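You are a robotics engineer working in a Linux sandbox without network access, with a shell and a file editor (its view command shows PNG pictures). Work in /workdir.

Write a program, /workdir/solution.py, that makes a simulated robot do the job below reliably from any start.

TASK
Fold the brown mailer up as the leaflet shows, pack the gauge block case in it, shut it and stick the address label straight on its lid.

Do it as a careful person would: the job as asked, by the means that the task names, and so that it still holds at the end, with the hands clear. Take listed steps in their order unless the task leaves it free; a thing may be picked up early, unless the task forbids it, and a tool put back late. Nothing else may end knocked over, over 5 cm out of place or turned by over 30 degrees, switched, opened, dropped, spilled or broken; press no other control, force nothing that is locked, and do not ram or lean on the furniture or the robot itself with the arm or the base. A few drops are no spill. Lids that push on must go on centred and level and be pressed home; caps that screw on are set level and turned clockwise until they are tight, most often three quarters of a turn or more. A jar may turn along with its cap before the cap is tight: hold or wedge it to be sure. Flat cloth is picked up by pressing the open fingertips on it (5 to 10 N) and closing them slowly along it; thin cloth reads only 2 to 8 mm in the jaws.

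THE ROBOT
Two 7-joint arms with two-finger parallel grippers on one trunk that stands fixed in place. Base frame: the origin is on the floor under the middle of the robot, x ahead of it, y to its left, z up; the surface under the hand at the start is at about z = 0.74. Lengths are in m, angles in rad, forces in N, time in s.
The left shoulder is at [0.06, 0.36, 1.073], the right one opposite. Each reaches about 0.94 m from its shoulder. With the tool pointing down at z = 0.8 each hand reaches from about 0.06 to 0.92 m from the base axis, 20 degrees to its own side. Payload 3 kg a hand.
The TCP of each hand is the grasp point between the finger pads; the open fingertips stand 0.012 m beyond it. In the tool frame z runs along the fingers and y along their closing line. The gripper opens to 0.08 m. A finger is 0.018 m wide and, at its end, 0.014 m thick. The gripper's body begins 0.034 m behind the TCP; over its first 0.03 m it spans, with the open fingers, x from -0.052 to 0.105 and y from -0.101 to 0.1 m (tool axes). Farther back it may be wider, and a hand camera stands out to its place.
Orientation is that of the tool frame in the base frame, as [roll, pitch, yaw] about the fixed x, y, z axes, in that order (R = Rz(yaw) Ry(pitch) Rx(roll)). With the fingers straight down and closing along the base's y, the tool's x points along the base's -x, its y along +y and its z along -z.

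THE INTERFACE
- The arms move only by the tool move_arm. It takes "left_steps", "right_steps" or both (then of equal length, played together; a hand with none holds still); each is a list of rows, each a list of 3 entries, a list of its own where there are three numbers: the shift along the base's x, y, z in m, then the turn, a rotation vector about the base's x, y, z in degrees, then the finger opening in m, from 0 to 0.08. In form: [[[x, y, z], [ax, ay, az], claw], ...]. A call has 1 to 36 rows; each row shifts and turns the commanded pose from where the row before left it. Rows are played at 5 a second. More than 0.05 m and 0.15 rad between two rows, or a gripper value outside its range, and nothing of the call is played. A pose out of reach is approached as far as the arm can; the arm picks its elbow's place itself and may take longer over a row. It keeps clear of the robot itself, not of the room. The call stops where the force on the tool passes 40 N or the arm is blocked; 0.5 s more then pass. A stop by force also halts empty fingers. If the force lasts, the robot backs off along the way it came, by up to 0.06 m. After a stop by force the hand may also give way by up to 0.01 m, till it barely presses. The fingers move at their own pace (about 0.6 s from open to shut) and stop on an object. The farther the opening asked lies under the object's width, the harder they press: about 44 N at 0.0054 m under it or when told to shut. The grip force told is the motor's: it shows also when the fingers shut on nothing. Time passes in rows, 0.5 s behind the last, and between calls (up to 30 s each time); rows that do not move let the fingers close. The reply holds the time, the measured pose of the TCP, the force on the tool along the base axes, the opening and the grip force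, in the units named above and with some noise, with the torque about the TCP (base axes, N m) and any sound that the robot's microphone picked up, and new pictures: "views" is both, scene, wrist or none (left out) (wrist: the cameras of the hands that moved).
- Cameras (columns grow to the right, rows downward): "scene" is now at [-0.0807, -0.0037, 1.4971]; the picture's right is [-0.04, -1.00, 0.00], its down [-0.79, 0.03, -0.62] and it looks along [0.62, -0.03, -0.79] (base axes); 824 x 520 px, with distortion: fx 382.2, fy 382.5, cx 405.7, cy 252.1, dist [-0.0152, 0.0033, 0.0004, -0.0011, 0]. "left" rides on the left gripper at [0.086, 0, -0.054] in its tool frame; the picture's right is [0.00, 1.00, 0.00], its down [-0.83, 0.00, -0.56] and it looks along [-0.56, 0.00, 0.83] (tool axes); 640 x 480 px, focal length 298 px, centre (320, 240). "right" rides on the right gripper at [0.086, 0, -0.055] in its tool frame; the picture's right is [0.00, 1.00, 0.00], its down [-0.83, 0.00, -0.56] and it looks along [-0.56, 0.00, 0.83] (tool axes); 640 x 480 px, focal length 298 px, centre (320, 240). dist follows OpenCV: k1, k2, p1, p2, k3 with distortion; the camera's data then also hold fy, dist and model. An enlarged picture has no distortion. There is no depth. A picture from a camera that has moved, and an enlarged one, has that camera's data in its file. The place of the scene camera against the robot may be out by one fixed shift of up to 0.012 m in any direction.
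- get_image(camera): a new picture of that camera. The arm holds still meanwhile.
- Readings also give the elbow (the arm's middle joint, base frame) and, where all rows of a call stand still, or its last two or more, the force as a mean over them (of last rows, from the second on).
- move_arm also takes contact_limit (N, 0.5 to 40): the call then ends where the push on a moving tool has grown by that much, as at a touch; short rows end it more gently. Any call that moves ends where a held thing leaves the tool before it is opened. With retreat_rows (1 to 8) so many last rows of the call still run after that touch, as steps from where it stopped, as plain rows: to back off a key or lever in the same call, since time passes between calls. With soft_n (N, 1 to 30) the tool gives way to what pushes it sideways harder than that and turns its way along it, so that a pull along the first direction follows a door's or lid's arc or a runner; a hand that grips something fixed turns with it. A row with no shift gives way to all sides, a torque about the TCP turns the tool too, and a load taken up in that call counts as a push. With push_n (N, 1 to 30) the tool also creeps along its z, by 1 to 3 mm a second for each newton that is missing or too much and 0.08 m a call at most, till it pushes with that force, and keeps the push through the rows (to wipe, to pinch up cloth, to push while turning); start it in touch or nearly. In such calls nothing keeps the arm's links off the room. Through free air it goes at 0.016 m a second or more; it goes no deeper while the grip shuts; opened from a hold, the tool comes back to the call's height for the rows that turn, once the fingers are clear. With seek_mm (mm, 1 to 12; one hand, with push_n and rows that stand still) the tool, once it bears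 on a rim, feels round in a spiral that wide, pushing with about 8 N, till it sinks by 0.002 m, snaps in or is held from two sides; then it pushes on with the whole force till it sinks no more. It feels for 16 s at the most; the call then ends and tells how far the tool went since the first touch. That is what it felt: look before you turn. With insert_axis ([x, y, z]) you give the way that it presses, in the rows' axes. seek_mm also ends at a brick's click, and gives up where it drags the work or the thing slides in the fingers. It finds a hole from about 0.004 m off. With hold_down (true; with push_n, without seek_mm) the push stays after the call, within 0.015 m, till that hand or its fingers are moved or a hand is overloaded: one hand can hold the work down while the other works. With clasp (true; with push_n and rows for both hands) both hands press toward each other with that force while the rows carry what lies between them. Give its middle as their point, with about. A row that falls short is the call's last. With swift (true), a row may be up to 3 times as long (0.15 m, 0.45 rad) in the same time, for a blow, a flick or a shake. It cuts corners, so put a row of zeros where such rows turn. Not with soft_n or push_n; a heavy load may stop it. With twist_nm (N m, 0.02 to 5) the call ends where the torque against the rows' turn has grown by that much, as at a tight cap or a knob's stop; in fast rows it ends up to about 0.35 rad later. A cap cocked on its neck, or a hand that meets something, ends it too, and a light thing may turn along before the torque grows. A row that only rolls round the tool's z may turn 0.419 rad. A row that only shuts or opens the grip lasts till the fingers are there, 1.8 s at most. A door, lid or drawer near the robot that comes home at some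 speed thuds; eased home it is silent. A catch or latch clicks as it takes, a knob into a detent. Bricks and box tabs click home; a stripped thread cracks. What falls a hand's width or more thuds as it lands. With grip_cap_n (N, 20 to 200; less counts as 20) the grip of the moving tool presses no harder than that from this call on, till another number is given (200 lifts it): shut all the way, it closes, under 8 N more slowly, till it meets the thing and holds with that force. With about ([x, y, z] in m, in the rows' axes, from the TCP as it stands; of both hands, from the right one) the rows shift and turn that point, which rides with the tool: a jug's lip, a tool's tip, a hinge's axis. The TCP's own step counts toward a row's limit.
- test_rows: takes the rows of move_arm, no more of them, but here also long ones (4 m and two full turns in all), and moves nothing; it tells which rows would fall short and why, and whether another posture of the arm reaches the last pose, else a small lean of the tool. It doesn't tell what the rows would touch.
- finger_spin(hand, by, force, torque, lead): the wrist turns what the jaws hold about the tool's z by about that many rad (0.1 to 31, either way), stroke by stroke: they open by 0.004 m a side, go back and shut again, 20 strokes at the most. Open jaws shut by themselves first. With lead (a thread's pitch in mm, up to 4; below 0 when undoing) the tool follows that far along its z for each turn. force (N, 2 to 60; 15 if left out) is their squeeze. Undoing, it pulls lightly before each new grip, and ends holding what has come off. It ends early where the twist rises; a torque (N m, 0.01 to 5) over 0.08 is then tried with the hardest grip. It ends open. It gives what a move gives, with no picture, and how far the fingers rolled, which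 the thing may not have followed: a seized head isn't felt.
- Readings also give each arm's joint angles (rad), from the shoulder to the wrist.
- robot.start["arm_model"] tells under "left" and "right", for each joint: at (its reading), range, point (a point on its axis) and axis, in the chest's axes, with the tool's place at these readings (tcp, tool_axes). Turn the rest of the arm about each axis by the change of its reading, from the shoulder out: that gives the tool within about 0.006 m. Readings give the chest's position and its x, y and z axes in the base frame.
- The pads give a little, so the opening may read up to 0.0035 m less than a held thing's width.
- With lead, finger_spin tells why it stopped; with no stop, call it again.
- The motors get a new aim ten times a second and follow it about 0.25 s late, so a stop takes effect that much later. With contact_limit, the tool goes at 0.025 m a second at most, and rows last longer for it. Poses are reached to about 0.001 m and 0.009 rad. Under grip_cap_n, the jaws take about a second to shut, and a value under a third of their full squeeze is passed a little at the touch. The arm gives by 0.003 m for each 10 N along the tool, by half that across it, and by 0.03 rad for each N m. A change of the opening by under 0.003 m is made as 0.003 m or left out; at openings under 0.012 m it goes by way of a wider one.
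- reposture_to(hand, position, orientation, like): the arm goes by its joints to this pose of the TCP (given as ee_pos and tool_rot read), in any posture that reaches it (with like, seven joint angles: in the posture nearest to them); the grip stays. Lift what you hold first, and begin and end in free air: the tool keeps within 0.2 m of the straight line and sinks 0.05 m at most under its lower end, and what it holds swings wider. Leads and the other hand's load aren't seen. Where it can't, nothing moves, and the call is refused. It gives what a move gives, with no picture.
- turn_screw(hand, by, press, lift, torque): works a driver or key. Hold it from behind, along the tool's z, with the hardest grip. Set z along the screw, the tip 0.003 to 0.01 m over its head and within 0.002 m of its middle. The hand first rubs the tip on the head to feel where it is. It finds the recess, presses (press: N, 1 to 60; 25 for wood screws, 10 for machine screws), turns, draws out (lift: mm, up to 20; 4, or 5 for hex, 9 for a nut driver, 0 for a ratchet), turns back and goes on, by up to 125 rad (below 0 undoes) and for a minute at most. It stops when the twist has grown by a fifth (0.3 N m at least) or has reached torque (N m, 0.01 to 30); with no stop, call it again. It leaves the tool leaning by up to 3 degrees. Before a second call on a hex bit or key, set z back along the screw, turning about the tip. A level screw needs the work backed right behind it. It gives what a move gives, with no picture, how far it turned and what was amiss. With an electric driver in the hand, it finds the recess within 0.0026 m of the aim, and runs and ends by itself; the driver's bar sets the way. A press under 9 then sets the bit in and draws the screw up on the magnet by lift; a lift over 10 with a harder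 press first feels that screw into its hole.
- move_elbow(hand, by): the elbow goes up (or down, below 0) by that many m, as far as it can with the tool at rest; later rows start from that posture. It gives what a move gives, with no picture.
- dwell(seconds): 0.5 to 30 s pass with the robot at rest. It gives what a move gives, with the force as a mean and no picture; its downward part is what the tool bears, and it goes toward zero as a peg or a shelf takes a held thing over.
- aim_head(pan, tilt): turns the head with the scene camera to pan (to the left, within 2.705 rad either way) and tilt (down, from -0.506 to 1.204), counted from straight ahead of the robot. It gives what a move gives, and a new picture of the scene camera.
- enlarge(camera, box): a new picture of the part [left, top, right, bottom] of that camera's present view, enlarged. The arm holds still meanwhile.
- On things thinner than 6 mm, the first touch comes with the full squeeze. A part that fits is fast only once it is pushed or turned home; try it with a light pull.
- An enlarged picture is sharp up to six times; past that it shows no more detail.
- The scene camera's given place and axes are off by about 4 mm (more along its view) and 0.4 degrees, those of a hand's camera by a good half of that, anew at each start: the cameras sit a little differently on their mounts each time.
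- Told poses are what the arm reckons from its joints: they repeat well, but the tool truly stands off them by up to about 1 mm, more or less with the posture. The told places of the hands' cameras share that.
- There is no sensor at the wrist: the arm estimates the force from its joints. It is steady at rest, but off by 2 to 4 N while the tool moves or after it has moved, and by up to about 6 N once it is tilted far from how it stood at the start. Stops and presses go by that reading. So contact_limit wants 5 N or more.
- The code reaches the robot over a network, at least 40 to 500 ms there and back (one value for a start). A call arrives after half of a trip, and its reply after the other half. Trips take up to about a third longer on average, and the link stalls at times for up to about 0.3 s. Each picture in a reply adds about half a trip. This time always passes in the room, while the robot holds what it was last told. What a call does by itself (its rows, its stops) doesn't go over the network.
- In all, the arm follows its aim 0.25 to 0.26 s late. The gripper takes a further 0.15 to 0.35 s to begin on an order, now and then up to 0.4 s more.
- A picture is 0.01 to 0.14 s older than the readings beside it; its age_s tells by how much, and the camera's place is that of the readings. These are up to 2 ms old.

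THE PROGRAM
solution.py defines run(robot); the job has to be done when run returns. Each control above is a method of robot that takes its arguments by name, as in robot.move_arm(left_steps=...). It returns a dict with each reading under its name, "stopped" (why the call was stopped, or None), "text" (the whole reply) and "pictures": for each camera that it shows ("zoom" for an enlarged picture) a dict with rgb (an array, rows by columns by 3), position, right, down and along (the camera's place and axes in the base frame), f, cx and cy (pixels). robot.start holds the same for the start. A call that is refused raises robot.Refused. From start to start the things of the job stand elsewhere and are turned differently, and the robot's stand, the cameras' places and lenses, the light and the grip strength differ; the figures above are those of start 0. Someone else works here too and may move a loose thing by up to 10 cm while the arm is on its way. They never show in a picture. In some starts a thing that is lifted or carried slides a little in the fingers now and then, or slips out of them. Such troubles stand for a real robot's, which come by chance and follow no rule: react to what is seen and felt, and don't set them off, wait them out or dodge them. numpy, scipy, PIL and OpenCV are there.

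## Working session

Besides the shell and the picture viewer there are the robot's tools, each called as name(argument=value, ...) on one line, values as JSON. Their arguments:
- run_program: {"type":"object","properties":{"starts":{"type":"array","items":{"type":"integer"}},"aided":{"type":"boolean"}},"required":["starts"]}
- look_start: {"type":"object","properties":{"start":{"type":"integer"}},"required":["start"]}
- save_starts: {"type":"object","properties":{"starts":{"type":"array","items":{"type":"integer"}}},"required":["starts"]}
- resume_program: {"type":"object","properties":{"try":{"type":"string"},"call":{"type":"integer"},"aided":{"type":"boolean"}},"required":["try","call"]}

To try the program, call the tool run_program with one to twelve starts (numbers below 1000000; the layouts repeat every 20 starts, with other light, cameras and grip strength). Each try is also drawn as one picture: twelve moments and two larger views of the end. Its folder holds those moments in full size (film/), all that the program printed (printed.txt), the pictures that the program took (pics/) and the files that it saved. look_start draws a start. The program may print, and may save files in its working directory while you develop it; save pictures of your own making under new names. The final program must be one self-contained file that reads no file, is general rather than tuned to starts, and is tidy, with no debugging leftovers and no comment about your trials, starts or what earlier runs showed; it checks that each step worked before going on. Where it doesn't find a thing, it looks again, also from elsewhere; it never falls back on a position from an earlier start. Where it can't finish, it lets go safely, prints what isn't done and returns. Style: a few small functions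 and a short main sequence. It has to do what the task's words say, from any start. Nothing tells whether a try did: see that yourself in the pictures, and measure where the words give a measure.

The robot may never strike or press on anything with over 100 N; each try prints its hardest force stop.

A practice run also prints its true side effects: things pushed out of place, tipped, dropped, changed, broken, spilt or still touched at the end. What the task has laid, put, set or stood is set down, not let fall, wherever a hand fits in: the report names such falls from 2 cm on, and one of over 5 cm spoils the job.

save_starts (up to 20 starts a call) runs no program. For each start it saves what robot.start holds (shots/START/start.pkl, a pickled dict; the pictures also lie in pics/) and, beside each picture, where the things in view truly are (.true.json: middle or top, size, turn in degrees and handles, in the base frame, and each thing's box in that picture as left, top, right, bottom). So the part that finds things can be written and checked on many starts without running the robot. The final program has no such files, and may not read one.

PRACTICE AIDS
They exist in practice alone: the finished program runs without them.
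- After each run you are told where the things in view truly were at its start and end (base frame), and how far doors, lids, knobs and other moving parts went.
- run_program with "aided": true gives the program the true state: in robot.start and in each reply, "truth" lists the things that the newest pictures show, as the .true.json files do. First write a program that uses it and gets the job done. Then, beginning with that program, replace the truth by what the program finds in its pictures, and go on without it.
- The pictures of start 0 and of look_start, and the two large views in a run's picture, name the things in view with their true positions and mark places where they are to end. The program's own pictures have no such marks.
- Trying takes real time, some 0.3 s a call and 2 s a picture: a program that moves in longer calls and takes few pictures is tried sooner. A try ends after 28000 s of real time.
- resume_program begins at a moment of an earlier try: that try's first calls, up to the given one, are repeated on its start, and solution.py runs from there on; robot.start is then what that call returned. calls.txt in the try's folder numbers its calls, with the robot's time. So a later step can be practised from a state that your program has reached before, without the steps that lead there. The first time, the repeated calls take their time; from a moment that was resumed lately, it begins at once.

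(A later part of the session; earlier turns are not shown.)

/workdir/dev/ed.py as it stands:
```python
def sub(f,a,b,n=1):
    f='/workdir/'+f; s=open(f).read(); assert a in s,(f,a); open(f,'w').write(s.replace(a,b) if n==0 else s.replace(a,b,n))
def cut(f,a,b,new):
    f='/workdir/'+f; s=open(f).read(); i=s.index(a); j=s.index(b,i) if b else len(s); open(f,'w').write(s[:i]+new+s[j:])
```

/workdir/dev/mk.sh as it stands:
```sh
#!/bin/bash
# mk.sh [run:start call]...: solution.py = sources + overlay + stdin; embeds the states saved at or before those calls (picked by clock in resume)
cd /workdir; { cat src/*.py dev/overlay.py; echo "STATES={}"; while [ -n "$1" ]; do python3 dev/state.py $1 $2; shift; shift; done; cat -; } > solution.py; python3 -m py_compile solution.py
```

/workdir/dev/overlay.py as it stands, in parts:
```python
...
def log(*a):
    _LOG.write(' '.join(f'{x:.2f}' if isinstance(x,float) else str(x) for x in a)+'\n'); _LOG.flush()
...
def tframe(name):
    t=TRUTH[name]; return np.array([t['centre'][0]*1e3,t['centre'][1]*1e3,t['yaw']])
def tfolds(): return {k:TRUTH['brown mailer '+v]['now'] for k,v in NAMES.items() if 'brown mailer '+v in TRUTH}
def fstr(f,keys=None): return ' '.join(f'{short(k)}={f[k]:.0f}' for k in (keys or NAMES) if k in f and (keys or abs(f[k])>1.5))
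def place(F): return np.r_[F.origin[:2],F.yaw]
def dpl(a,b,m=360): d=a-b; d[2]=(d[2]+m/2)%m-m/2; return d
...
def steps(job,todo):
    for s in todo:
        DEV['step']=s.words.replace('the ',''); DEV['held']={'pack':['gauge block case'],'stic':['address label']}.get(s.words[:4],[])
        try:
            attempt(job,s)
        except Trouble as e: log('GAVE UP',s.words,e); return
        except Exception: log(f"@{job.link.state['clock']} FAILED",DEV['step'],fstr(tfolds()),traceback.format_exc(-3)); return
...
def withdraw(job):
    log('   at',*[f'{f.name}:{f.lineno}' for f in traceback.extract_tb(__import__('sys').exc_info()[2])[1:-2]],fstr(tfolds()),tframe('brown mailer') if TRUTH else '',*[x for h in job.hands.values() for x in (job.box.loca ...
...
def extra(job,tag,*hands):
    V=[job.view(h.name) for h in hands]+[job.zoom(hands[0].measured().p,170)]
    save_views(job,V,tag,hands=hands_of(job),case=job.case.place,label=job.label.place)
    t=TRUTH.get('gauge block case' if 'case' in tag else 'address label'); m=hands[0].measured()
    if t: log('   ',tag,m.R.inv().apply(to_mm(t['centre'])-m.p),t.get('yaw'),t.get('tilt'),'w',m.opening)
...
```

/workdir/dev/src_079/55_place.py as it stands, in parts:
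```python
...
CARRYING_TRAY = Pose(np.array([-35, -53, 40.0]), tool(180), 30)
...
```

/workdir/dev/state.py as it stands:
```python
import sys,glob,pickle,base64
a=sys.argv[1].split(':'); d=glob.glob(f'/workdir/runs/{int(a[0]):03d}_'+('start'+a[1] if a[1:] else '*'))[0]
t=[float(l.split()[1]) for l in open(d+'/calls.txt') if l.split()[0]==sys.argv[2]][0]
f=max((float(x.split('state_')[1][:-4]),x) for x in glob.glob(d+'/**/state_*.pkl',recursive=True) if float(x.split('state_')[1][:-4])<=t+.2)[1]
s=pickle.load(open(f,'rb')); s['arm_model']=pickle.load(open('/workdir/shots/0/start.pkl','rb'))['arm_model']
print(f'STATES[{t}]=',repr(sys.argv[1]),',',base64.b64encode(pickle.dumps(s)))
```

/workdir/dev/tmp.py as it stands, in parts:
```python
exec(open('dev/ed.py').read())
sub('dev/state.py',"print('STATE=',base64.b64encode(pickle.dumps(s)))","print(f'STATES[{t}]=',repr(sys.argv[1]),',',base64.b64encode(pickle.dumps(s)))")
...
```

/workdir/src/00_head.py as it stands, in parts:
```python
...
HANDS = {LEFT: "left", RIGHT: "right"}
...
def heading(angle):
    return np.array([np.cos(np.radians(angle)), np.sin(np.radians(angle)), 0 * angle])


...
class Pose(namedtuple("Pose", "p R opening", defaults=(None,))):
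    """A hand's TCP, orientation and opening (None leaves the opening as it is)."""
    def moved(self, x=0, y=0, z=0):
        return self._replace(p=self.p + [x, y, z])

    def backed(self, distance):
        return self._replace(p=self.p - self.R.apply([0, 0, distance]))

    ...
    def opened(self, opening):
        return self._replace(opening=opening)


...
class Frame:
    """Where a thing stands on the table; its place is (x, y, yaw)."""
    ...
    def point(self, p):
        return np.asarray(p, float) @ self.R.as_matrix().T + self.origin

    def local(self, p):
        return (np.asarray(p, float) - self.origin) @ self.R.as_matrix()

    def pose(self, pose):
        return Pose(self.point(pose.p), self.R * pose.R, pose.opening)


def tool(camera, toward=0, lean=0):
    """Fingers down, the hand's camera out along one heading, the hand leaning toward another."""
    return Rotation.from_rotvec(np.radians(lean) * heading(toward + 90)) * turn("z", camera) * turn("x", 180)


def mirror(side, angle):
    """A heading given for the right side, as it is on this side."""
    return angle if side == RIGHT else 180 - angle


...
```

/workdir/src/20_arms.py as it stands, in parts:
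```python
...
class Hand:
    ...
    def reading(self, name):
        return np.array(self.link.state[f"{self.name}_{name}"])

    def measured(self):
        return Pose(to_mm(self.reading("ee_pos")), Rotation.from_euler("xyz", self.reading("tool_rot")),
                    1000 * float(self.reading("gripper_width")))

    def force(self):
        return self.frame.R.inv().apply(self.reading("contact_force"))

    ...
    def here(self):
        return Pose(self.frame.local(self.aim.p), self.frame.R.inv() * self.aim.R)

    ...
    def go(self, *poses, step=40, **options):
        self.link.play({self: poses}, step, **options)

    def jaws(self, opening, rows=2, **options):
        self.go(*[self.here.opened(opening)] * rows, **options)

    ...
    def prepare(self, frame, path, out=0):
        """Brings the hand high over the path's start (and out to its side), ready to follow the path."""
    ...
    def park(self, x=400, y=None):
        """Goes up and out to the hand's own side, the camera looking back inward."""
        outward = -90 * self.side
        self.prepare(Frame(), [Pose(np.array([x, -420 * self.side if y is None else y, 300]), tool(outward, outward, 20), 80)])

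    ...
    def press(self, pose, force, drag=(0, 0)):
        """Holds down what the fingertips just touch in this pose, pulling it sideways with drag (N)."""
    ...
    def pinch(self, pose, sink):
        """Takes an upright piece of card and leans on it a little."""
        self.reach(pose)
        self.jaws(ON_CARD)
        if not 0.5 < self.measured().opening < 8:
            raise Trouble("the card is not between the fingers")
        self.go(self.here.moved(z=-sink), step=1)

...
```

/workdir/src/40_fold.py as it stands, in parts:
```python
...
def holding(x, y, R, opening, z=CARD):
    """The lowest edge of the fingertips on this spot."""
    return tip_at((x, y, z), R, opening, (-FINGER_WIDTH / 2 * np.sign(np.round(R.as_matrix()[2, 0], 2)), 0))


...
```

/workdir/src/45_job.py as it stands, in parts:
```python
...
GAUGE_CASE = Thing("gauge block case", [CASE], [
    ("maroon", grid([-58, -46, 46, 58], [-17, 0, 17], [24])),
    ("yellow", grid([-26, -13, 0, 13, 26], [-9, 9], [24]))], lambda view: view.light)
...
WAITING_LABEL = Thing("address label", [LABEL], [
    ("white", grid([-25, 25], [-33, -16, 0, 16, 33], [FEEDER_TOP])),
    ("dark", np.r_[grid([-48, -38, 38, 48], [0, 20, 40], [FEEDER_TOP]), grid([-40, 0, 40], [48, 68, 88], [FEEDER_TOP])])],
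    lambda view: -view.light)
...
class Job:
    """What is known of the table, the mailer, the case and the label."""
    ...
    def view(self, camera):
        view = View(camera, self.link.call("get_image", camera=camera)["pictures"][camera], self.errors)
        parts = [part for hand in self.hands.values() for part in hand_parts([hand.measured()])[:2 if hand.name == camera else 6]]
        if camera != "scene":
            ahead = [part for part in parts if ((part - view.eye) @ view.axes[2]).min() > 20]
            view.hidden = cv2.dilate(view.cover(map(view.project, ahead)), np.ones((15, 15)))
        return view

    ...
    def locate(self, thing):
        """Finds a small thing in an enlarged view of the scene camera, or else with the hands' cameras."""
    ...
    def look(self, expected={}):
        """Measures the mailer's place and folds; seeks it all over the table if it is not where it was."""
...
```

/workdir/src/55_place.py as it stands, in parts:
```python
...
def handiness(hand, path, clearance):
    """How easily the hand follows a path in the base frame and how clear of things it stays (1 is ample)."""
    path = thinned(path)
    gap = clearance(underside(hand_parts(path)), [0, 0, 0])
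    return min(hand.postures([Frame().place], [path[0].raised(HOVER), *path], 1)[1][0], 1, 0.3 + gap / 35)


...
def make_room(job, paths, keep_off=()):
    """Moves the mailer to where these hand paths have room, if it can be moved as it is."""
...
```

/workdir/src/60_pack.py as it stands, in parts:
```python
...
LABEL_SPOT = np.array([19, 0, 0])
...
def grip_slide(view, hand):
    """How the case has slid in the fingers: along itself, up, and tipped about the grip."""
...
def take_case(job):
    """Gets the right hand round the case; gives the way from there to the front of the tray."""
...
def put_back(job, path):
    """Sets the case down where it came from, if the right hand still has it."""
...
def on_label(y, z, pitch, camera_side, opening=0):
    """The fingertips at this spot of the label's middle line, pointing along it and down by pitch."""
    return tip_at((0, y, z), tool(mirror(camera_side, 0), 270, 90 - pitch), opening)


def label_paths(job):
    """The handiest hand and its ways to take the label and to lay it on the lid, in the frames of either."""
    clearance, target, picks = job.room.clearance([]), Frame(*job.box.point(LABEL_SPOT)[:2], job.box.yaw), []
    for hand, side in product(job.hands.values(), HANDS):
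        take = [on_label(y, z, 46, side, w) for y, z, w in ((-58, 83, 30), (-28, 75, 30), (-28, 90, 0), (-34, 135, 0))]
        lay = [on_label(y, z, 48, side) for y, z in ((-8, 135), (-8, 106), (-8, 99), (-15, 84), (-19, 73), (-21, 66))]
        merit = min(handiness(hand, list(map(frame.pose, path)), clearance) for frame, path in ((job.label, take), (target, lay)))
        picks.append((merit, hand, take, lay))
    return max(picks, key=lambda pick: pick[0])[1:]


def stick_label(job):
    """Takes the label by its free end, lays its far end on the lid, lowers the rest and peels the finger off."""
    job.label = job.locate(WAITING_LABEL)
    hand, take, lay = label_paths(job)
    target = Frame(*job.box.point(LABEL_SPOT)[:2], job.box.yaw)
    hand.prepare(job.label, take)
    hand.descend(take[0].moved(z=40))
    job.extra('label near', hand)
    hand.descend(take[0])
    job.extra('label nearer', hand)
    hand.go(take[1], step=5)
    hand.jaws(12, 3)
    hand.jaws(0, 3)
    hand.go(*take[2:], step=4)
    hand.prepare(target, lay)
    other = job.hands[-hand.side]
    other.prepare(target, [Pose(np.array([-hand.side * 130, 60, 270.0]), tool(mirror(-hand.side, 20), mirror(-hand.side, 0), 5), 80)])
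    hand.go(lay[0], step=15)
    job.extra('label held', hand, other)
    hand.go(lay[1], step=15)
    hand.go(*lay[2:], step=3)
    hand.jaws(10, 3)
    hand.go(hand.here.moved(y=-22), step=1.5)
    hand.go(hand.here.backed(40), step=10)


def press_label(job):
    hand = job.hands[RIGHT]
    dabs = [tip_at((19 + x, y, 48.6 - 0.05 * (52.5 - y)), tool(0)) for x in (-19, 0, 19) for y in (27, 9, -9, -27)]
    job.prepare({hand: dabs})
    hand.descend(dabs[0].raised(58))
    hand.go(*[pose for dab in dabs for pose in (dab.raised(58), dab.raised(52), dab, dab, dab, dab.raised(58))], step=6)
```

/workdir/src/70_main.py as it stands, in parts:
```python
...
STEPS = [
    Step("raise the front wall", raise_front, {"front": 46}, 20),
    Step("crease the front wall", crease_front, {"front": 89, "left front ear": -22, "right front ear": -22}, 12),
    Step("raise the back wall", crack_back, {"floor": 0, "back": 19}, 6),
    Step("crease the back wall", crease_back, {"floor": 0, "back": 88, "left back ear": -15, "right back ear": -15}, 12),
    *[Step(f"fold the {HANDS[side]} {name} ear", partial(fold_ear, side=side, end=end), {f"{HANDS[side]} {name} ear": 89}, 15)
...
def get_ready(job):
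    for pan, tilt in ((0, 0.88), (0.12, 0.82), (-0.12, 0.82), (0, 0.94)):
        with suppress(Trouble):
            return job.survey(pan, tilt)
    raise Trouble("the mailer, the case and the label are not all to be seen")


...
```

```bash
cd /workdir; cat > /tmp/e.py <<'E'
exec(open('dev/ed.py').read())
cut('src/60_pack.py','def label_paths(','def press_label','''def label_paths(job):
    """The handiest hand and its ways to take the label and to lay it on the lid, in the frames of either."""
    clearance, target, picks = job.room.clearance([]), Frame(*job.box.point(LABEL_SPOT)[:2], job.box.yaw), []
    for hand, side, pitch in product(job.hands.values(), HANDS, (46, 54)):
        take = [on_label(y, z, pitch, side, w) for y, z, w in ((-58, 115, 30), (-58, 83, 30), (-28, 75, 30), (-28, 90, 0), (-34, 135, 0))]
        take = [on_label(20, 252, 46, side, 30), *take, on_label(20, 252, 46, side)]
        lay = [on_label(y, z, 48, side) for y, z in ((-8, 135), (-8, 106), (-8, 99), (-15, 84), (-19, 73), (-21, 66))]
        merit = min(handiness(hand, list(map(frame.pose, path)), clearance) for frame, path in ((job.label, take), (target, lay)))
        picks.append((min(merit, 0.7) - pitch / 80, hand, take, lay))
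    return max(picks, key=lambda pick: pick[0])[1:]


def stick_label(job):
    """Takes the label by its free end, lays its far end on the lid, lowers the rest and peels the finger off."""
    job.label = job.locate(WAITING_LABEL)
    hand, take, lay = label_paths(job)
    target = Frame(*job.box.point(LABEL_SPOT)[:2], job.box.yaw)
    hand.prepare(job.label, take)
    hand.go(take[1])
    job.extra('label near', hand)
    hand.go(take[2], step=15)
    job.extra('label nearer', hand)
    hand.go(take[3], step=5)
    hand.jaws(12, 3)
    hand.jaws(0, 3)
    hand.go(*take[4:6], step=4)
    hand.go(take[6], step=20)
    hand.prepare(target, lay)
    other = job.hands[-hand.side]
    other.prepare(target, [Pose(np.array([-hand.side * 130, 60, 270.0]), tool(mirror(-hand.side, 20), mirror(-hand.side, 0), 5), 80)])
    hand.go(lay[0], step=15)
    job.extra('label held', hand, other)
    hand.go(lay[1], step=15)
    hand.go(*lay[2:], step=3)
    hand.jaws(10, 3)
    hand.go(hand.here.moved(y=-22), step=1.5)
    hand.go(hand.here.backed(40), step=10)


''')
E
python3 /tmp/e.py; dev/mk.sh <<'E'
class Done(Exception): pass
def run(robot):
    global ON_CARD
    job=Job(robot); get_ready(job); L,R=job.hands.values(); DEV['held']=['gauge block case','address label']
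    try:
        DEV['step']='case'
        path=take_case(job); log('refined',dpl(job.case.place,tframe('gauge block case'),180)); R.jaws(0,3)
        try:
            R.go(path[1],step=15); grip_slide(job.view('right'),R); R.go(path[2],path[1],step=20); grip_slide(job.view('right'),R)
        except Trouble as e: log('T',e)
        put_back(job,path); log('back',R.force(),R.measured().p[2]-path[0].p[2]); withdraw(job); job.case=job.locate(GAUGE_CASE)
    except Exception: log(traceback.format_exc(-2)); withdraw(job)
    job.look(); steps(job,STEPS[:2]); DEV['step']='pinch'; out={}
    try:
        make_room(job,[(L,[CARRYING_TRAY.backed(60),CARRYING_TRAY])]); R.park(); home=job.box.place.copy()
        L.prepare(Frame(),[job.box.pose(CARRYING_TRAY)])
        for k in range(24):
            ON_CARD=(0,.6,1.6)[k%3]; job.box=Frame(*tframe('brown mailer')); goal=Frame(*home+np.array([0,12,6])*(-1)**k)
            L.pinch(job.box.pose(CARRYING_TRAY.moved(y=-40*heading(tfolds()['front'])[0])),0); w=L.measured().opening; f=float(L.reading('finger_force'))
            L.go(*[F.pose(CARRYING_TRAY.moved(z=6).opened(ON_CARD)) for F in (job.box,goal,goal,goal,goal)],step=4); L.go(L.here.moved(z=-5.5),step=2); w2=L.measured().opening
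            L.jaws(30); off=lambda:goal.local(np.r_[tframe('brown mailer')[:2],0])[1]; stuck=abs(off())>7
            out.setdefault(ON_CARD,[]).append(f'{w:.1f}/{w2:.1f}'+'!'*int(stuck))
            if k<3: log('pinch',ON_CARD,w,f,dpl(tframe('brown mailer'),goal.place))
            if stuck:
                log('STUCK',ON_CARD,w,w2,off(),L.force()); f0=L.force()
                L.go(L.here.moved(z=-6),step=1,yielding=True); log(' down',L.force()-f0); o=off(); L.jaws(16,3,yielding=True); log(' narrower',off()-o)
                if abs(off()-o)>4:
                    L.go(L.here.moved(z=6),step=1,yielding=True); job.box=Frame(*tframe('brown mailer')); hold=holding(55,88,tool(0,0,27),80); R.prepare(job.box,[hold],40); R.press(hold,15)
                    L.jaws(40,3,yielding=True); log(' held',L.force()-f0,fstr(tfolds())); L.go(L.here.backed(40),step=5,yielding=True); R.park()
            L.go(L.here.backed(50).opened(30),step=15,yielding=True)
    except Exception: log(traceback.format_exc(-2))
    for k,v in out.items(): log(k,*v)
    withdraw(job); DEV['step']='stick'; job.box=Frame(*tframe('brown mailer'))
    def ex(job,tag,*hands):
        extra(job,tag,*hands)
        if tag=='label held': raise Done
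    Job.extra=ex
    try: stick_label(job)
    except Done: pass
    except Exception: log(traceback.format_exc(-2))
E
```

```text
(no output)
```

run_program(starts=[13,22,29,17,4,36,25,1], aided=true)

```text
start 13: the program ran to its end; ended at 629 s after 385 calls; force stops 1, the hardest at 47 N; side effects: parcel label is still touched; picture: runs/083_start13/film.png
truly, at the start (base frame, m): brown mailer middle [0.394, 0.046, 0.741], turned -91.0 degrees; gauge block case middle [0.594, -0.193, 0.752], turned -79.0 degrees; brown mailer inside top [0.398, 0.046, 0.743], turned -91.0 degrees; address label middle [0.494, 0.316, 0.815], turned -90.0 degrees; label feeder middle [0.537, 0.316, 0.777], turned -90.0 degrees; large round plug gauge middle [0.542, -0.307, 0.786], turned -90.0 degrees; triangle plug gauge middle [0.486, -0.307, 0.786], turned -90.0 degrees; brown mailer left inner wall middle [0.398, 0.214, 0.741], turned to 0.0 degrees (shut 90.0, open 0.0); small round plug gauge middle [0.43, -0.307, 0.786], turned -90.0 degrees; brown mailer left back ear middle [0.472, 0.152, 0.741], turned to 0.0 degrees (shut 90.0, open 0.0); brown mailer left wall top middle [0.397, 0.187, 0.741], turned to 0.0 degrees (shut 90.0, open 0.0); brown mailer left outer wall middle [0.397, 0.159, 0.741], turned to -0.0 degrees (shut 90.0, open 0.0); brown mailer left lid wing middle [0.55, 0.137, 0.741], turned to 0.0 degrees (shut 90.0, open 0.0); gauge holder middle [0.458, -0.307, 0.748], turned -90.0 degrees; square plug gauge middle [0.374, -0.307, 0.786], turned -90.0 degrees; brown mailer right lid wing middle [0.545, -0.052, 0.741], turned to 0.0 degrees (shut 90.0, open 0.0)
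truly, at the end (base frame, m): brown mailer middle [0.393, 0.034, 0.742], turned -98.0 degrees; gauge block case middle [0.505, -0.193, 0.752], turned -95.0 degrees; brown mailer inside top [0.397, 0.033, 0.743], turned -98.0 degrees; address label middle [0.398, 0.012, 0.854], turned -98.0 degrees; brown mailer front wall middle [0.34, 0.041, 0.766], turned to 86.8 degrees (shut 90.0, open 0.0); brown mailer right front ear middle [0.32, -0.064, 0.765], turned to -14.6 degrees (shut 90.0, open 0.0); brown mailer right outer wall middle [0.378, -0.078, 0.742], turned to 0.0 degrees (shut 90.0, open 0.0); brown mailer back wall middle [0.47, 0.024, 0.742], turned to 0.4 degrees (shut 90.0, open 0.0); brown mailer left front ear middle [0.349, 0.148, 0.765], turned to -14.6 degrees (shut 90.0, open 0.0); brown mailer right wall top middle [0.375, -0.106, 0.742], turned to -0.0 degrees (shut 90.0, open 0.0); brown mailer right back ear middle [0.454, -0.083, 0.742], turned to 0.1 degrees (shut 90.0, open 0.0); brown mailer left outer wall middle [0.409, 0.146, 0.742], turned to 0.1 degrees (shut 90.0, open 0.0); brown mailer right inner wall middle [0.371, -0.133, 0.742], turned to -0.0 degrees (shut 90.0, open 0.0); brown mailer left back ear middle [0.483, 0.13, 0.742], turned to 0.2 degrees (shut 90.0, open 0.0); brown mailer left wall top middle [0.412, 0.174, 0.742], turned to -0.0 degrees (shut 90.0, open 0.0); brown mailer lid middle [0.545, 0.014, 0.742], turned to 0.5 degrees (shut 90.0, open 0.0)
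truly, parts that move: brown mailer left inner wall turns from 90 (shut) to 0 (open) degrees: 0 at the start, 0 to 0 on the way, -0 at the end; brown mailer left back ear turns from 90 (shut) to 0 (open) degrees: 0 at the start, 0 to 0.2 on the way, 0.2 at the end; brown mailer left wall top turns from 90 (shut) to 0 (open) degrees: 0 at the start, 0 to 0 on the way, -0 at the end; brown mailer left outer wall turns from 90 (shut) to 0 (open) degrees: -0 at the start, -0 to 0.2 on the way, 0.1 at the end; brown mailer left lid wing turns from 90 (shut) to 0 (open) degrees: 0 at the start, 0 to 0 on the way, 0 at the end; brown mailer right lid wing turns from 90 (shut) to 0 (open) degrees: 0 at the start, 0 to 0.1 on the way, 0.1 at the end; brown mailer right back ear turns from 90 (shut) to 0 (open) degrees: 0 at the start, 0 to 0.1 on the way, 0.1 at the end; brown mailer right inner wall turns from 90 (shut) to 0 (open) degrees: 0 at the start, 0 to 0 on the way, -0 at the end

start 22: the program ran to its end; ended at 650 s after 423 calls; force stops 0; side effects: parcel label is still touched; picture: runs/083_start22/film.png
truly, at the start (base frame, m): brown mailer middle [0.54, -0.134, 0.741], turned -63.0 degrees; gauge block case middle [0.811, -0.262, 0.752], turned 168.0 degrees; brown mailer inside top [0.544, -0.133, 0.743], turned -63.0 degrees; address label middle [0.688, 0.26, 0.815], turned -79.0 degrees; small round plug gauge middle [0.58, -0.357, 0.786], turned -90.0 degrees; triangle plug gauge middle [0.636, -0.357, 0.786], turned -90.0 degrees; square plug gauge middle [0.524, -0.357, 0.786], turned -90.0 degrees; large round plug gauge middle [0.692, -0.357, 0.786], turned -90.0 degrees; gauge holder middle [0.608, -0.357,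 0.748], turned -90.0 degrees; brown mailer right inner wall middle [0.618, -0.284, 0.741], turned to 0.0 degrees (shut 90.0, open 0.0); brown mailer right wall top middle [0.605, -0.259, 0.741], turned to 0.0 degrees (shut 90.0, open 0.0); brown mailer right outer wall middle [0.592, -0.235, 0.741], turned to -0.0 degrees (shut 90.0, open 0.0); brown mailer right front ear middle [0.523, -0.265, 0.741], turned to -0.0 degrees (shut 90.0, open 0.0); brown mailer right back ear middle [0.657, -0.195, 0.741], turned to 0.0 degrees (shut 90.0, open 0.0); label feeder middle [0.731, 0.268, 0.777], turned -79.0 degrees; valve block middle [0.598, -0.512, 0.753], turned -90.0 degrees
truly, at the end (base frame, m): brown mailer middle [0.539, -0.085, 0.742], turned -96.0 degrees; gauge block case middle [0.97, -0.354, 0.752], turned 173.0 degrees; brown mailer inside top [0.543, -0.086, 0.743], turned -96.0 degrees; address label middle [0.545, -0.108, 0.854], turned -95.0 degrees; brown mailer front wall middle [0.486, -0.08, 0.766], turned to 87.8 degrees (shut 90.0, open 0.0); brown mailer right front ear middle [0.466, -0.184, 0.765], turned to -19.4 degrees (shut 90.0, open 0.0); brown mailer right outer wall middle [0.526, -0.198, 0.742], turned to 0.0 degrees (shut 90.0, open 0.0); brown mailer back wall middle [0.615, -0.094, 0.741], turned to 0.4 degrees (shut 90.0, open 0.0); brown mailer right wall top middle [0.523, -0.225, 0.742], turned to -0.0 degrees (shut 90.0, open 0.0); brown mailer right back ear middle [0.602, -0.201, 0.742], turned to 0.1 degrees (shut 90.0, open 0.0); brown mailer left outer wall middle [0.551, 0.027, 0.742], turned to 0.0 degrees (shut 90.0, open 0.0); brown mailer right inner wall middle [0.52, -0.253, 0.742], turned to -0.0 degrees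 (shut 90.0, open 0.0); brown mailer left back ear middle [0.626, 0.013, 0.742], turned to 0.2 degrees (shut 90.0, open 0.0); brown mailer left wall top middle [0.554, 0.054, 0.742], turned to 0.1 degrees (shut 90.0, open 0.0); brown mailer lid middle [0.69, -0.103, 0.742], turned to 0.5 degrees (shut 90.0, open 0.0); brown mailer right lid wing middle [0.681, -0.197, 0.742], turned to 0.1 degrees (shut 90.0, open 0.0)
truly, parts that move: brown mailer right inner wall turns from 90 (shut) to 0 (open) degrees: 0 at the start, 0 to 0 on the way, -0 at the end; brown mailer right wall top turns from 90 (shut) to 0 (open) degrees: 0 at the start, 0 to 0 on the way, -0 at the end; brown mailer right outer wall turns from 90 (shut) to 0 (open) degrees: -0 at the start, -0 to 0.1 on the way, 0 at the end; brown mailer right front ear turns from 90 (shut) to 0 (open) degrees: -0 at the start, -42.8 to 0.1 on the way, -19.4 at the end; brown mailer right back ear turns from 90 (shut) to 0 (open) degrees: 0 at the start, 0 to 0.1 on the way, 0.1 at the end; brown mailer front wall turns from 90 (shut) to 0 (open) degrees: 0 at the start, 0 to 150.3 on the way, 87.8 at the end; brown mailer left outer wall turns from 90 (shut) to 0 (open) degrees: -0 at the start, -0 to 0.1 on the way, 0 at the end; brown mailer left front ear turns from 90 (shut) to 0 (open) degrees: -0 at the start, -42.8 to -0 on the way, -19.4 at the end

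start 29: the program ran to its end; ended at 670 s after 427 calls; force stops 0; side effects: parcel label is still touched; picture: runs/083_start29/film.png
truly, at the start (base frame, m): brown mailer middle [0.529, -0.085, 0.741], turned -100.0 degrees; gauge block case middle [0.665, -0.314, 0.752], turned -58.0 degrees; brown mailer inside top [0.533, -0.085, 0.743], turned -100.0 degrees; address label middle [0.628, 0.197, 0.815], turned -92.0 degrees; square plug gauge middle [0.524, -0.457, 0.786], turned -90.0 degrees; small round plug gauge middle [0.58, -0.457, 0.786], turned -90.0 degrees; brown mailer right inner wall middle [0.499, -0.25, 0.741], turned to 0.0 degrees (shut 90.0, open 0.0); triangle plug gauge middle [0.636, -0.457, 0.786], turned -90.0 degrees; brown mailer right wall top middle [0.504, -0.223, 0.741], turned to 0.0 degrees (shut 90.0, open 0.0); label feeder middle [0.671, 0.196, 0.777], turned -92.0 degrees; brown mailer right outer wall middle [0.509, -0.196, 0.741], turned to -0.0 degrees (shut 90.0, open 0.0); gauge holder middle [0.608, -0.457, 0.748], turned -90.0 degrees; brown mailer left inner wall middle [0.56, 0.081, 0.741], turned to 0.0 degrees (shut 90.0, open 0.0); brown mailer right back ear middle [0.584, -0.204, 0.741], turned to 0.0 degrees (shut 90.0, open 0.0); brown mailer left wall top middle [0.555, 0.054, 0.741], turned to 0.0 degrees (shut 90.0, open 0.0); large round plug gauge middle [0.692, -0.457, 0.786], turned -90.0 degrees
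truly, at the end (base frame, m): brown mailer middle [0.527, -0.09, 0.742], turned -103.0 degrees; gauge block case middle [0.656, -0.317, 0.752], turned -62.0 degrees; brown mailer inside top [0.531, -0.091, 0.743], turned -103.0 degrees; address label middle [0.532, -0.115, 0.851], turned -103.0 degrees; brown mailer front wall middle [0.475, -0.078, 0.766], turned to 87.7 degrees (shut 90.0, open 0.0); brown mailer right front ear middle [0.444, -0.18, 0.765], turned to -19.0 degrees (shut 90.0, open 0.0); brown mailer right outer wall middle [0.502, -0.2, 0.742], turned to 0.0 degrees (shut 90.0, open 0.0); brown mailer back wall middle [0.603, -0.107, 0.742], turned to 0.4 degrees (shut 90.0, open 0.0); brown mailer right wall top middle [0.495, -0.227, 0.742], turned to -0.0 degrees (shut 90.0, open 0.0); brown mailer right back ear middle [0.577, -0.212, 0.742], turned to 0.1 degrees (shut 90.0, open 0.0); brown mailer left outer wall middle [0.553, 0.02, 0.742], turned to 0.2 degrees (shut 90.0, open 0.0); brown mailer right inner wall middle [0.489, -0.254, 0.742], turned to -0.0 degrees (shut 90.0, open 0.0); brown mailer left back ear middle [0.625, -0.002, 0.742], turned to 0.2 degrees (shut 90.0, open 0.0); brown mailer left wall top middle [0.559, 0.047, 0.742], turned to -0.0 degrees (shut 90.0, open 0.0); brown mailer lid middle [0.676, -0.124, 0.742], turned to 0.6 degrees (shut 90.0, open 0.0); brown mailer right lid wing middle [0.656, -0.217, 0.742], turned to 0.1 degrees (shut 90.0, open 0.0)
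truly, parts that move: brown mailer right inner wall turns from 90 (shut) to 0 (open) degrees: 0 at the start, 0 to 0 on the way, -0 at the end; brown mailer right wall top turns from 90 (shut) to 0 (open) degrees: 0 at the start, 0 to 0 on the way, -0 at the end; brown mailer right outer wall turns from 90 (shut) to 0 (open) degrees: -0 at the start, -0 to 0.1 on the way, 0 at the end; brown mailer left inner wall turns from 90 (shut) to 0 (open) degrees: 0 at the start, 0 to 0 on the way, -0 at the end; brown mailer right back ear turns from 90 (shut) to 0 (open) degrees: 0 at the start, 0 to 0.1 on the way, 0.1 at the end; brown mailer left wall top turns from 90 (shut) to 0 (open) degrees: 0 at the start, 0 to 0 on the way, -0 at the end; brown mailer right front ear turns from 90 (shut) to 0 (open) degrees: -0 at the start, -41.1 to -0 on the way, -19 at the end; brown mailer right lid wing turns from 90 (shut) to 0 (open) degrees: 0 at the start, 0 to 0.1 on the way, 0.1 at the end

start 17: the program ran to its end; ended at 677 s after 383 calls; force stops 1, the hardest at 40 N; side effects: parcel label is still touched; picture: runs/083_start17/film.png
truly, at the start (base frame, m): brown mailer middle [0.42, -0.059, 0.741], turned -81.0 degrees; gauge block case middle [0.599, -0.235, 0.752], turned 111.0 degrees; brown mailer inside top [0.424, -0.058, 0.743], turned -81.0 degrees; address label middle [0.492, 0.256, 0.815], turned -119.0 degrees; triangle plug gauge middle [0.536, -0.407, 0.786], turned -90.0 degrees; small round plug gauge middle [0.48, -0.407, 0.786], turned -90.0 degrees; large round plug gauge middle [0.592, -0.407, 0.786], turned -90.0 degrees; square plug gauge middle [0.424, -0.407, 0.786], turned -90.0 degrees; label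 feeder middle [0.53, 0.235, 0.777], turned -119.0 degrees; brown mailer right inner wall middle [0.445, -0.225, 0.741], turned to 0.0 degrees (shut 90.0, open 0.0); brown mailer right wall top middle [0.441, -0.198, 0.741], turned to 0.0 degrees (shut 90.0, open 0.0); gauge holder middle [0.508, -0.407, 0.748], turned -90.0 degrees; brown mailer right back ear middle [0.511, -0.154, 0.741], turned to 0.0 degrees (shut 90.0, open 0.0); brown mailer right outer wall middle [0.437, -0.171, 0.741], turned to -0.0 degrees (shut 90.0, open 0.0); brown mailer right lid wing middle [0.586, -0.129, 0.741], turned to 0.0 degrees (shut 90.0, open 0.0); brown mailer right front ear middle [0.361, -0.177, 0.741], turned to -0.0 degrees (shut 90.0, open 0.0)
truly, at the end (base frame, m): brown mailer middle [0.418, -0.071, 0.742], turned -88.0 degrees; gauge block case middle [0.685, -0.23, 0.752], turned 111.0 degrees; brown mailer inside top [0.422, -0.071, 0.743], turned -88.0 degrees; address label middle [0.431, -0.092, 0.85], turned -88.0 degrees; brown mailer front wall middle [0.365, -0.073, 0.766], turned to 88.1 degrees (shut 90.0, open 0.0); brown mailer right front ear middle [0.362, -0.179, 0.765], turned to -19.8 degrees (shut 90.0, open 0.0); brown mailer back wall middle [0.495, -0.068, 0.741], turned to 0.3 degrees (shut 90.0, open 0.0); brown mailer right outer wall middle [0.423, -0.184, 0.742], turned to 0.0 degrees (shut 90.0, open 0.0); brown mailer left front ear middle [0.353, 0.033, 0.765], turned to -19.7 degrees (shut 90.0, open 0.0); brown mailer right wall top middle [0.424, -0.211, 0.742], turned to -0.0 degrees (shut 90.0, open 0.0); brown mailer right back ear middle [0.498, -0.175, 0.742], turned to 0.1 degrees (shut 90.0, open 0.0); brown mailer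 left outer wall middle [0.414, 0.042, 0.742], turned to 0.1 degrees (shut 90.0, open 0.0); brown mailer right inner wall middle [0.425, -0.239, 0.742], turned to -0.0 degrees (shut 90.0, open 0.0); brown mailer left back ear middle [0.489, 0.04, 0.742], turned to 0.2 degrees (shut 90.0, open 0.0); brown mailer left wall top middle [0.412, 0.07, 0.742], turned to -0.0 degrees (shut 90.0, open 0.0); brown mailer lid middle [0.57, -0.065, 0.742], turned to 0.6 degrees (shut 90.0, open 0.0)
truly, parts that move: brown mailer right inner wall turns from 90 (shut) to 0 (open) degrees: 0 at the start, 0 to 0 on the way, -0 at the end; brown mailer right wall top turns from 90 (shut) to 0 (open) degrees: 0 at the start, 0 to 0 on the way, -0 at the end; brown mailer right back ear turns from 90 (shut) to 0 (open) degrees: 0 at the start, 0 to 0.1 on the way, 0.1 at the end; brown mailer right outer wall turns from 90 (shut) to 0 (open) degrees: -0 at the start, -0 to 0.1 on the way, 0 at the end; brown mailer right lid wing turns from 90 (shut) to 0 (open) degrees: 0 at the start, 0 to 0.2 on the way, 0.2 at the end; brown mailer right front ear turns from 90 (shut) to 0 (open) degrees: -0 at the start, -42 to -0 on the way, -19.8 at the end; brown mailer front wall turns from 90 (shut) to 0 (open) degrees: 0 at the start, 0 to 150.1 on the way, 88.1 at the end; brown mailer back wall turns from 90 (shut) to 0 (open) degrees: -0 at the start, -0 to 1.4 on the way, 0.3 at the end

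start 4: the program ran to its end; ended at 669 s after 439 calls; force stops 0; side effects: parcel label is still touched; picture: runs/083_start4/film.png
truly, at the start (base frame, m): brown mailer middle [0.485, -0.147, 0.741], turned -93.0 degrees; gauge block case middle [0.61, -0.372, 0.752], turned 55.0 degrees; brown mailer inside top [0.489, -0.147, 0.743], turned -93.0 degrees; address label middle [0.649, 0.134, 0.815], turned -103.0 degrees; brown mailer left inner wall middle [0.493, 0.021, 0.741], turned to 0.0 degrees (shut 90.0, open 0.0); brown mailer left wall top middle [0.491, -0.006, 0.741], turned to 0.0 degrees (shut 90.0, open 0.0); brown mailer left outer wall middle [0.49, -0.034, 0.741], turned to -0.0 degrees (shut 90.0, open 0.0); brown mailer left front ear middle [0.414, -0.036, 0.741], turned to -0.0 degrees (shut 90.0, open 0.0); brown mailer right front ear middle [0.404, -0.251, 0.741], turned to -0.0 degrees (shut 90.0, open 0.0); brown mailer left back ear middle [0.565, -0.043, 0.741], turned to 0.0 degrees (shut 90.0, open 0.0); brown mailer right inner wall middle [0.477, -0.315, 0.741], turned to 0.0 degrees (shut 90.0, open 0.0); brown mailer right wall top middle [0.478, -0.288, 0.741], turned to 0.0 degrees (shut 90.0, open 0.0); brown mailer right outer wall middle [0.479, -0.26, 0.741], turned to -0.0 degrees (shut 90.0, open 0.0); label feeder middle [0.691, 0.125, 0.777], turned -103.0 degrees; square plug gauge middle [0.474, -0.507, 0.786], turned -90.0 degrees; brown mailer right back ear middle [0.555, -0.258, 0.741], turned to 0.0 degrees (shut 90.0, open 0.0)
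truly, at the end (base frame, m): brown mailer middle [0.478, -0.158, 0.742], turned -99.0 degrees; gauge block case middle [0.628, -0.383, 0.752], turned 56.0 degrees; brown mailer inside top [0.482, -0.159, 0.743], turned -99.0 degrees; address label middle [0.484, -0.182, 0.853], turned -99.0 degrees; brown mailer front wall middle [0.424, -0.149, 0.766], turned to 85.6 degrees (shut 90.0, open 0.0); brown mailer right front ear middle [0.403, -0.254, 0.765], turned to -11.8 degrees (shut 90.0, open 0.0); brown mailer right outer wall middle [0.46, -0.269, 0.742], turned to 0.0 degrees (shut 90.0, open 0.0); brown mailer back wall middle [0.554, -0.17, 0.741], turned to 0.4 degrees (shut 90.0, open 0.0); brown mailer right wall top middle [0.455, -0.297, 0.742], turned to -0.0 degrees (shut 90.0, open 0.0); brown mailer right back ear middle [0.535, -0.276, 0.742], turned to 0.2 degrees (shut 90.0, open 0.0); brown mailer left outer wall middle [0.496, -0.046, 0.742], turned to 0.1 degrees (shut 90.0, open 0.0); brown mailer right inner wall middle [0.451, -0.324, 0.742], turned to -0.0 degrees (shut 90.0, open 0.0); brown mailer left back ear middle [0.57, -0.064, 0.742], turned to 0.1 degrees (shut 90.0, open 0.0); brown mailer left wall top middle [0.5, -0.019, 0.742], turned to 0.0 degrees (shut 90.0, open 0.0); brown mailer lid middle [0.628, -0.182, 0.742], turned to 0.8 degrees (shut 90.0, open 0.0); brown mailer right lid wing middle [0.614, -0.276, 0.742], turned to 0.2 degrees (shut 90.0, open 0.0)
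truly, parts that move: brown mailer left inner wall turns from 90 (shut) to 0 (open) degrees: 0 at the start, 0 to 0 on the way, 0 at the end; brown mailer left wall top turns from 90 (shut) to 0 (open) degrees: 0 at the start, 0 to 0 on the way, 0 at the end; brown mailer left outer wall turns from 90 (shut) to 0 (open) degrees: -0 at the start, -0 to 0.1 on the way, 0.1 at the end; brown mailer left front ear turns from 90 (shut) to 0 (open) degrees: -0 at the start, -27.6 to -0 on the way, -11.8 at the end; brown mailer right front ear turns from 90 (shut) to 0 (open) degrees: -0 at the start, -27.6 to -0 on the way, -11.8 at the end; brown mailer left back ear turns from 90 (shut) to 0 (open) degrees: 0 at the start, 0 to 0.1 on the way, 0.1 at the end; brown mailer right inner wall turns from 90 (shut) to 0 (open) degrees: 0 at the start, 0 to 0 on the way, -0 at the end; brown mailer right wall top turns from 90 (shut) to 0 (open) degrees: 0 at the start, 0 to 0 on the way, -0 at the end

start 36: the program ran to its end; ended at 685 s after 416 calls; force stops 0; side effects: parcel label is still touched; picture: runs/083_start36/film.png
truly, at the start (base frame, m): brown mailer middle [0.436, 0.104, 0.741], turned -100.0 degrees; gauge block case middle [0.6, -0.144, 0.752], turned 31.0 degrees; brown mailer inside top [0.439, 0.103, 0.743], turned -100.0 degrees; address label middle [0.577, 0.335, 0.815], turned -95.0 degrees; label feeder middle [0.62, 0.331, 0.777], turned -95.0 degrees; triangle plug gauge middle [0.536, -0.307, 0.786], turned -90.0 degrees; large round plug gauge middle [0.592, -0.307, 0.786], turned -90.0 degrees; small round plug gauge middle [0.48, -0.307, 0.786], turned -90.0 degrees; brown mailer left inner wall middle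 [0.466, 0.269, 0.741], turned to 0.0 degrees (shut 90.0, open 0.0); brown mailer left wall top middle [0.461, 0.242, 0.741], turned to 0.0 degrees (shut 90.0, open 0.0); square plug gauge middle [0.424, -0.307, 0.786], turned -90.0 degrees; brown mailer right lid wing middle [0.569, -0.017, 0.741], turned to 0.0 degrees (shut 90.0, open 0.0); brown mailer left back ear middle [0.53, 0.196, 0.741], turned to 0.0 degrees (shut 90.0, open 0.0); brown mailer right back ear middle [0.49, -0.016, 0.741], turned to 0.0 degrees (shut 90.0, open 0.0); brown mailer left outer wall middle [0.456, 0.215, 0.741], turned to -0.0 degrees (shut 90.0, open 0.0); gauge holder middle [0.508, -0.307, 0.748], turned -90.0 degrees
truly, at the end (base frame, m): brown mailer middle [0.463, 0.066, 0.742], turned -98.0 degrees; gauge block case middle [0.599, -0.143, 0.752], turned 31.0 degrees; brown mailer inside top [0.467, 0.066, 0.743], turned -98.0 degrees; address label middle [0.471, 0.044, 0.852], turned -98.0 degrees; brown mailer front wall middle [0.41, 0.074, 0.766], turned to 87.8 degrees (shut 90.0, open 0.0); brown mailer right front ear middle [0.388, -0.03, 0.765], turned to -18.9 degrees (shut 90.0, open 0.0); brown mailer back wall middle [0.539, 0.055, 0.741], turned to 0.4 degrees (shut 90.0, open 0.0); brown mailer right outer wall middle [0.447, -0.045, 0.742], turned to 0.0 degrees (shut 90.0, open 0.0); brown mailer left front ear middle [0.419, 0.18, 0.765], turned to -18.9 degrees (shut 90.0, open 0.0); brown mailer right wall top middle [0.443, -0.073, 0.742], turned to -0.0 degrees (shut 90.0, open 0.0); brown mailer right back ear middle [0.522, -0.051, 0.742], turned to 0.1 degrees (shut 90.0, open 0.0); brown mailer left outer wall middle [0.48, 0.178, 0.742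], turned to 0.0 degrees (shut 90.0, open 0.0); brown mailer right inner wall middle [0.439, -0.1, 0.742], turned to -0.0 degrees (shut 90.0, open 0.0); brown mailer left back ear middle [0.554, 0.162, 0.742], turned to 0.0 degrees (shut 90.0, open 0.0); brown mailer left wall top middle [0.484, 0.206, 0.742], turned to 0.0 degrees (shut 90.0, open 0.0); brown mailer lid middle [0.614, 0.044, 0.742], turned to 0.5 degrees (shut 90.0, open 0.0)
truly, parts that move: brown mailer left inner wall turns from 90 (shut) to 0 (open) degrees: 0 at the start, 0 to 0 on the way, -0 at the end; brown mailer left wall top turns from 90 (shut) to 0 (open) degrees: 0 at the start, 0 to 0.1 on the way, 0 at the end; brown mailer right lid wing turns from 90 (shut) to 0 (open) degrees: 0 at the start, 0 to 0.1 on the way, 0.1 at the end; brown mailer left back ear turns from 90 (shut) to 0 (open) degrees: 0 at the start, 0 to 0 on the way, 0 at the end; brown mailer right back ear turns from 90 (shut) to 0 (open) degrees: 0 at the start, 0 to 0.1 on the way, 0.1 at the end; brown mailer left outer wall turns from 90 (shut) to 0 (open) degrees: -0 at the start, -0 to 0.1 on the way, 0 at the end; brown mailer left front ear turns from 90 (shut) to 0 (open) degrees: -0 at the start, -40.8 to 0.1 on the way, -18.9 at the end; brown mailer right inner wall turns from 90 (shut) to 0 (open) degrees: 0 at the start, 0 to 0 on the way, -0 at the end

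start 25: the program ran to its end; ended at 775 s after 438 calls; force stops 0; side effects: parcel label is still touched; picture: runs/083_start25/film.png
truly, at the start (base frame, m): brown mailer middle [0.49, -0.062, 0.741], turned -137.0 degrees; gauge block case middle [0.575, -0.328, 0.752], turned 11.0 degrees; brown mailer inside top [0.493, -0.065, 0.743], turned -137.0 degrees; address label middle [0.639, 0.133, 0.815], turned -96.0 degrees; label feeder middle [0.681, 0.129, 0.777], turned -96.0 degrees; brown mailer right lid wing middle [0.524, -0.239, 0.741], turned to 0.0 degrees (shut 90.0, open 0.0); brown mailer tuck flap middle [0.641, -0.227, 0.741], turned to -0.0 degrees (shut 90.0, open 0.0); brown mailer lid middle [0.593, -0.174, 0.741], turned to -0.0 degrees (shut 90.0, open 0.0); brown mailer left inner wall middle [0.614, 0.052, 0.741], turned to 0.0 degrees (shut 90.0, open 0.0); triangle plug gauge middle [0.586, -0.507, 0.786], turned -90.0 degrees; small round plug gauge middle [0.53, -0.507, 0.786], turned -90.0 degrees; large round plug gauge middle [0.642, -0.507, 0.786], turned -90.0 degrees; brown mailer left wall top middle [0.594, 0.034, 0.741], turned to 0.0 degrees (shut 90.0, open 0.0); brown mailer right back ear middle [0.462, -0.19, 0.741], turned to 0.0 degrees (shut 90.0, open 0.0); brown mailer left front ear middle [0.518, 0.067, 0.741], turned to -0.0 degrees (shut 90.0, open 0.0); square plug gauge middle [0.474, -0.507, 0.786], turned -90.0 degrees
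truly, at the end (base frame, m): brown mailer middle [0.458, -0.1, 0.742], turned -98.0 degrees; gauge block case middle [0.575, -0.328, 0.752], turned 11.0 degrees; brown mailer inside top [0.462, -0.1, 0.743], turned -98.0 degrees; address label middle [0.463, -0.121, 0.854], turned -98.0 degrees; brown mailer front wall middle [0.405, -0.092, 0.766], turned to 87.5 degrees (shut 90.0, open 0.0); brown mailer right front ear middle [0.383, -0.197, 0.765], turned to -17.4 degrees (shut 90.0, open 0.0); brown mailer right outer wall middle [0.442, -0.212, 0.742], turned to 0.0 degrees (shut 90.0, open 0.0); brown mailer back wall middle [0.535, -0.111, 0.741], turned to 0.4 degrees (shut 90.0, open 0.0); brown mailer right wall top middle [0.438, -0.239, 0.742], turned to -0.0 degrees (shut 90.0, open 0.0); brown mailer right back ear middle [0.518, -0.217, 0.742], turned to 0.2 degrees (shut 90.0, open 0.0); brown mailer left outer wall middle [0.474, 0.012, 0.742], turned to 0.1 degrees (shut 90.0, open 0.0); brown mailer right inner wall middle [0.434, -0.266, 0.742], turned to 0.0 degrees (shut 90.0, open 0.0); brown mailer left back ear middle [0.549, -0.004, 0.742], turned to 0.3 degrees (shut 90.0, open 0.0); brown mailer left wall top middle [0.478, 0.04, 0.742], turned to 0.0 degrees (shut 90.0, open 0.0); brown mailer lid middle [0.609, -0.122, 0.742], turned to 0.5 degrees (shut 90.0, open 0.0); brown mailer right lid wing middle [0.597, -0.216, 0.742], turned to 0.1 degrees (shut 90.0, open 0.0)
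truly, parts that move: brown mailer right lid wing turns from 90 (shut) to 0 (open) degrees: 0 at the start, 0 to 0.1 on the way, 0.1 at the end; brown mailer tuck flap turns from 90 (shut) to 0 (open) degrees: -0 at the start, -0 to 0.1 on the way, 0.1 at the end; brown mailer lid turns from 90 (shut) to 0 (open) degrees: -0 at the start, -0 to 0.6 on the way, 0.5 at the end; brown mailer left inner wall turns from 90 (shut) to 0 (open) degrees: 0 at the start, 0 to 0 on the way, -0 at the end; brown mailer left wall top turns from 90 (shut) to 0 (open) degrees: 0 at the start, 0 to 0.1 on the way, 0 at the end; brown mailer right back ear turns from 90 (shut) to 0 (open) degrees: 0 at the start, 0 to 0.3 on the way, 0.2 at the end; brown mailer left front ear turns from 90 (shut) to 0 (open) degrees: -0 at the start, -37.2 to -0 on the way, -17.4 at the end; brown mailer back wall turns from 90 (shut) to 0 (open) degrees: -0 at the start, -0 to 0.7 on the way, 0.4 at the end

start 1: the program ran to its end; ended at 605 s after 398 calls; force stops 0; side effects: parcel label is still touched; picture: runs/083_start1/film.png
truly, at the start (base frame, m): brown mailer middle [0.543, -0.071, 0.741], turned -87.0 degrees; gauge block case middle [0.679, -0.288, 0.752], turned -70.0 degrees; brown mailer inside top [0.547, -0.071, 0.743], turned -87.0 degrees; address label middle [0.659, 0.144, 0.815], turned -92.0 degrees; label feeder middle [0.702, 0.142, 0.777], turned -92.0 degrees; brown mailer left inner wall middle [0.533, 0.097, 0.741], turned to 0.0 degrees (shut 90.0, open 0.0); brown mailer left back ear middle [0.612, 0.041, 0.741], turned to 0.0 degrees (shut 90.0, open 0.0); brown mailer left wall top middle [0.534, 0.07, 0.741], turned to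 0.0 degrees (shut 90.0, open 0.0); square plug gauge middle [0.524, -0.457, 0.786], turned -90.0 degrees; brown mailer left lid wing middle [0.691, 0.033, 0.741], turned to 0.0 degrees (shut 90.0, open 0.0); brown mailer left outer wall middle [0.536, 0.042, 0.741], turned to -0.0 degrees (shut 90.0, open 0.0); brown mailer right inner wall middle [0.553, -0.239, 0.741], turned to 0.0 degrees (shut 90.0, open 0.0); small round plug gauge middle [0.58, -0.457, 0.786], turned -90.0 degrees; brown mailer right wall top middle [0.551, -0.212, 0.741], turned to 0.0 degrees (shut 90.0, open 0.0); brown mailer right front ear middle [0.474, -0.183, 0.741], turned to -0.0 degrees (shut 90.0, open 0.0); brown mailer right outer wall middle [0.55, -0.184, 0.741], turned to -0.0 degrees (shut 90.0, open 0.0)
truly, at the end (base frame, m): brown mailer middle [0.49, -0.082, 0.742], turned -95.0 degrees; gauge block case middle [0.679, -0.288, 0.752], turned -70.0 degrees; brown mailer inside top [0.494, -0.083, 0.743], turned -95.0 degrees; address label middle [0.499, -0.104, 0.853], turned -95.0 degrees; brown mailer front wall middle [0.437, -0.078, 0.766], turned to 87.3 degrees (shut 90.0, open 0.0); brown mailer right front ear middle [0.422, -0.184, 0.765], turned to -17.6 degrees (shut 90.0, open 0.0); brown mailer back wall middle [0.567, -0.089, 0.741], turned to 0.4 degrees (shut 90.0, open 0.0); brown mailer right outer wall middle [0.481, -0.195, 0.742], turned to 0.0 degrees (shut 90.0, open 0.0); brown mailer right wall top middle [0.479, -0.223, 0.742], turned to -0.0 degrees (shut 90.0, open 0.0); brown mailer right back ear middle [0.557, -0.196, 0.742], turned to 0.1 degrees (shut 90.0, open 0.0); brown mailer left outer wall middle [0.499, 0.03, 0.742], turned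 to 0.1 degrees (shut 90.0, open 0.0); brown mailer right inner wall middle [0.477, -0.25, 0.742], turned to -0.0 degrees (shut 90.0, open 0.0); brown mailer left back ear middle [0.574, 0.019, 0.742], turned to 0.3 degrees (shut 90.0, open 0.0); brown mailer left wall top middle [0.501, 0.058, 0.742], turned to -0.0 degrees (shut 90.0, open 0.0); brown mailer lid middle [0.642, -0.095, 0.742], turned to 0.6 degrees (shut 90.0, open 0.0); brown mailer right lid wing middle [0.636, -0.189, 0.742], turned to 0.1 degrees (shut 90.0, open 0.0)
truly, parts that move: brown mailer left inner wall turns from 90 (shut) to 0 (open) degrees: 0 at the start, 0 to 0 on the way, -0 at the end; brown mailer left back ear turns from 90 (shut) to 0 (open) degrees: 0 at the start, 0 to 0.3 on the way, 0.3 at the end; brown mailer left wall top turns from 90 (shut) to 0 (open) degrees: 0 at the start, 0 to 0 on the way, -0 at the end; brown mailer left lid wing turns from 90 (shut) to 0 (open) degrees: 0 at the start, 0 to 0.2 on the way, 0.2 at the end; brown mailer left outer wall turns from 90 (shut) to 0 (open) degrees: -0 at the start, -0 to 0.3 on the way, 0.1 at the end; brown mailer right inner wall turns from 90 (shut) to 0 (open) degrees: 0 at the start, 0 to 0 on the way, -0 at the end; brown mailer right wall top turns from 90 (shut) to 0 (open) degrees: 0 at the start, 0 to 0 on the way, -0 at the end; brown mailer right front ear turns from 90 (shut) to 0 (open) degrees: -0 at the start, -38.5 to -0 on the way, -17.6 at the end
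```

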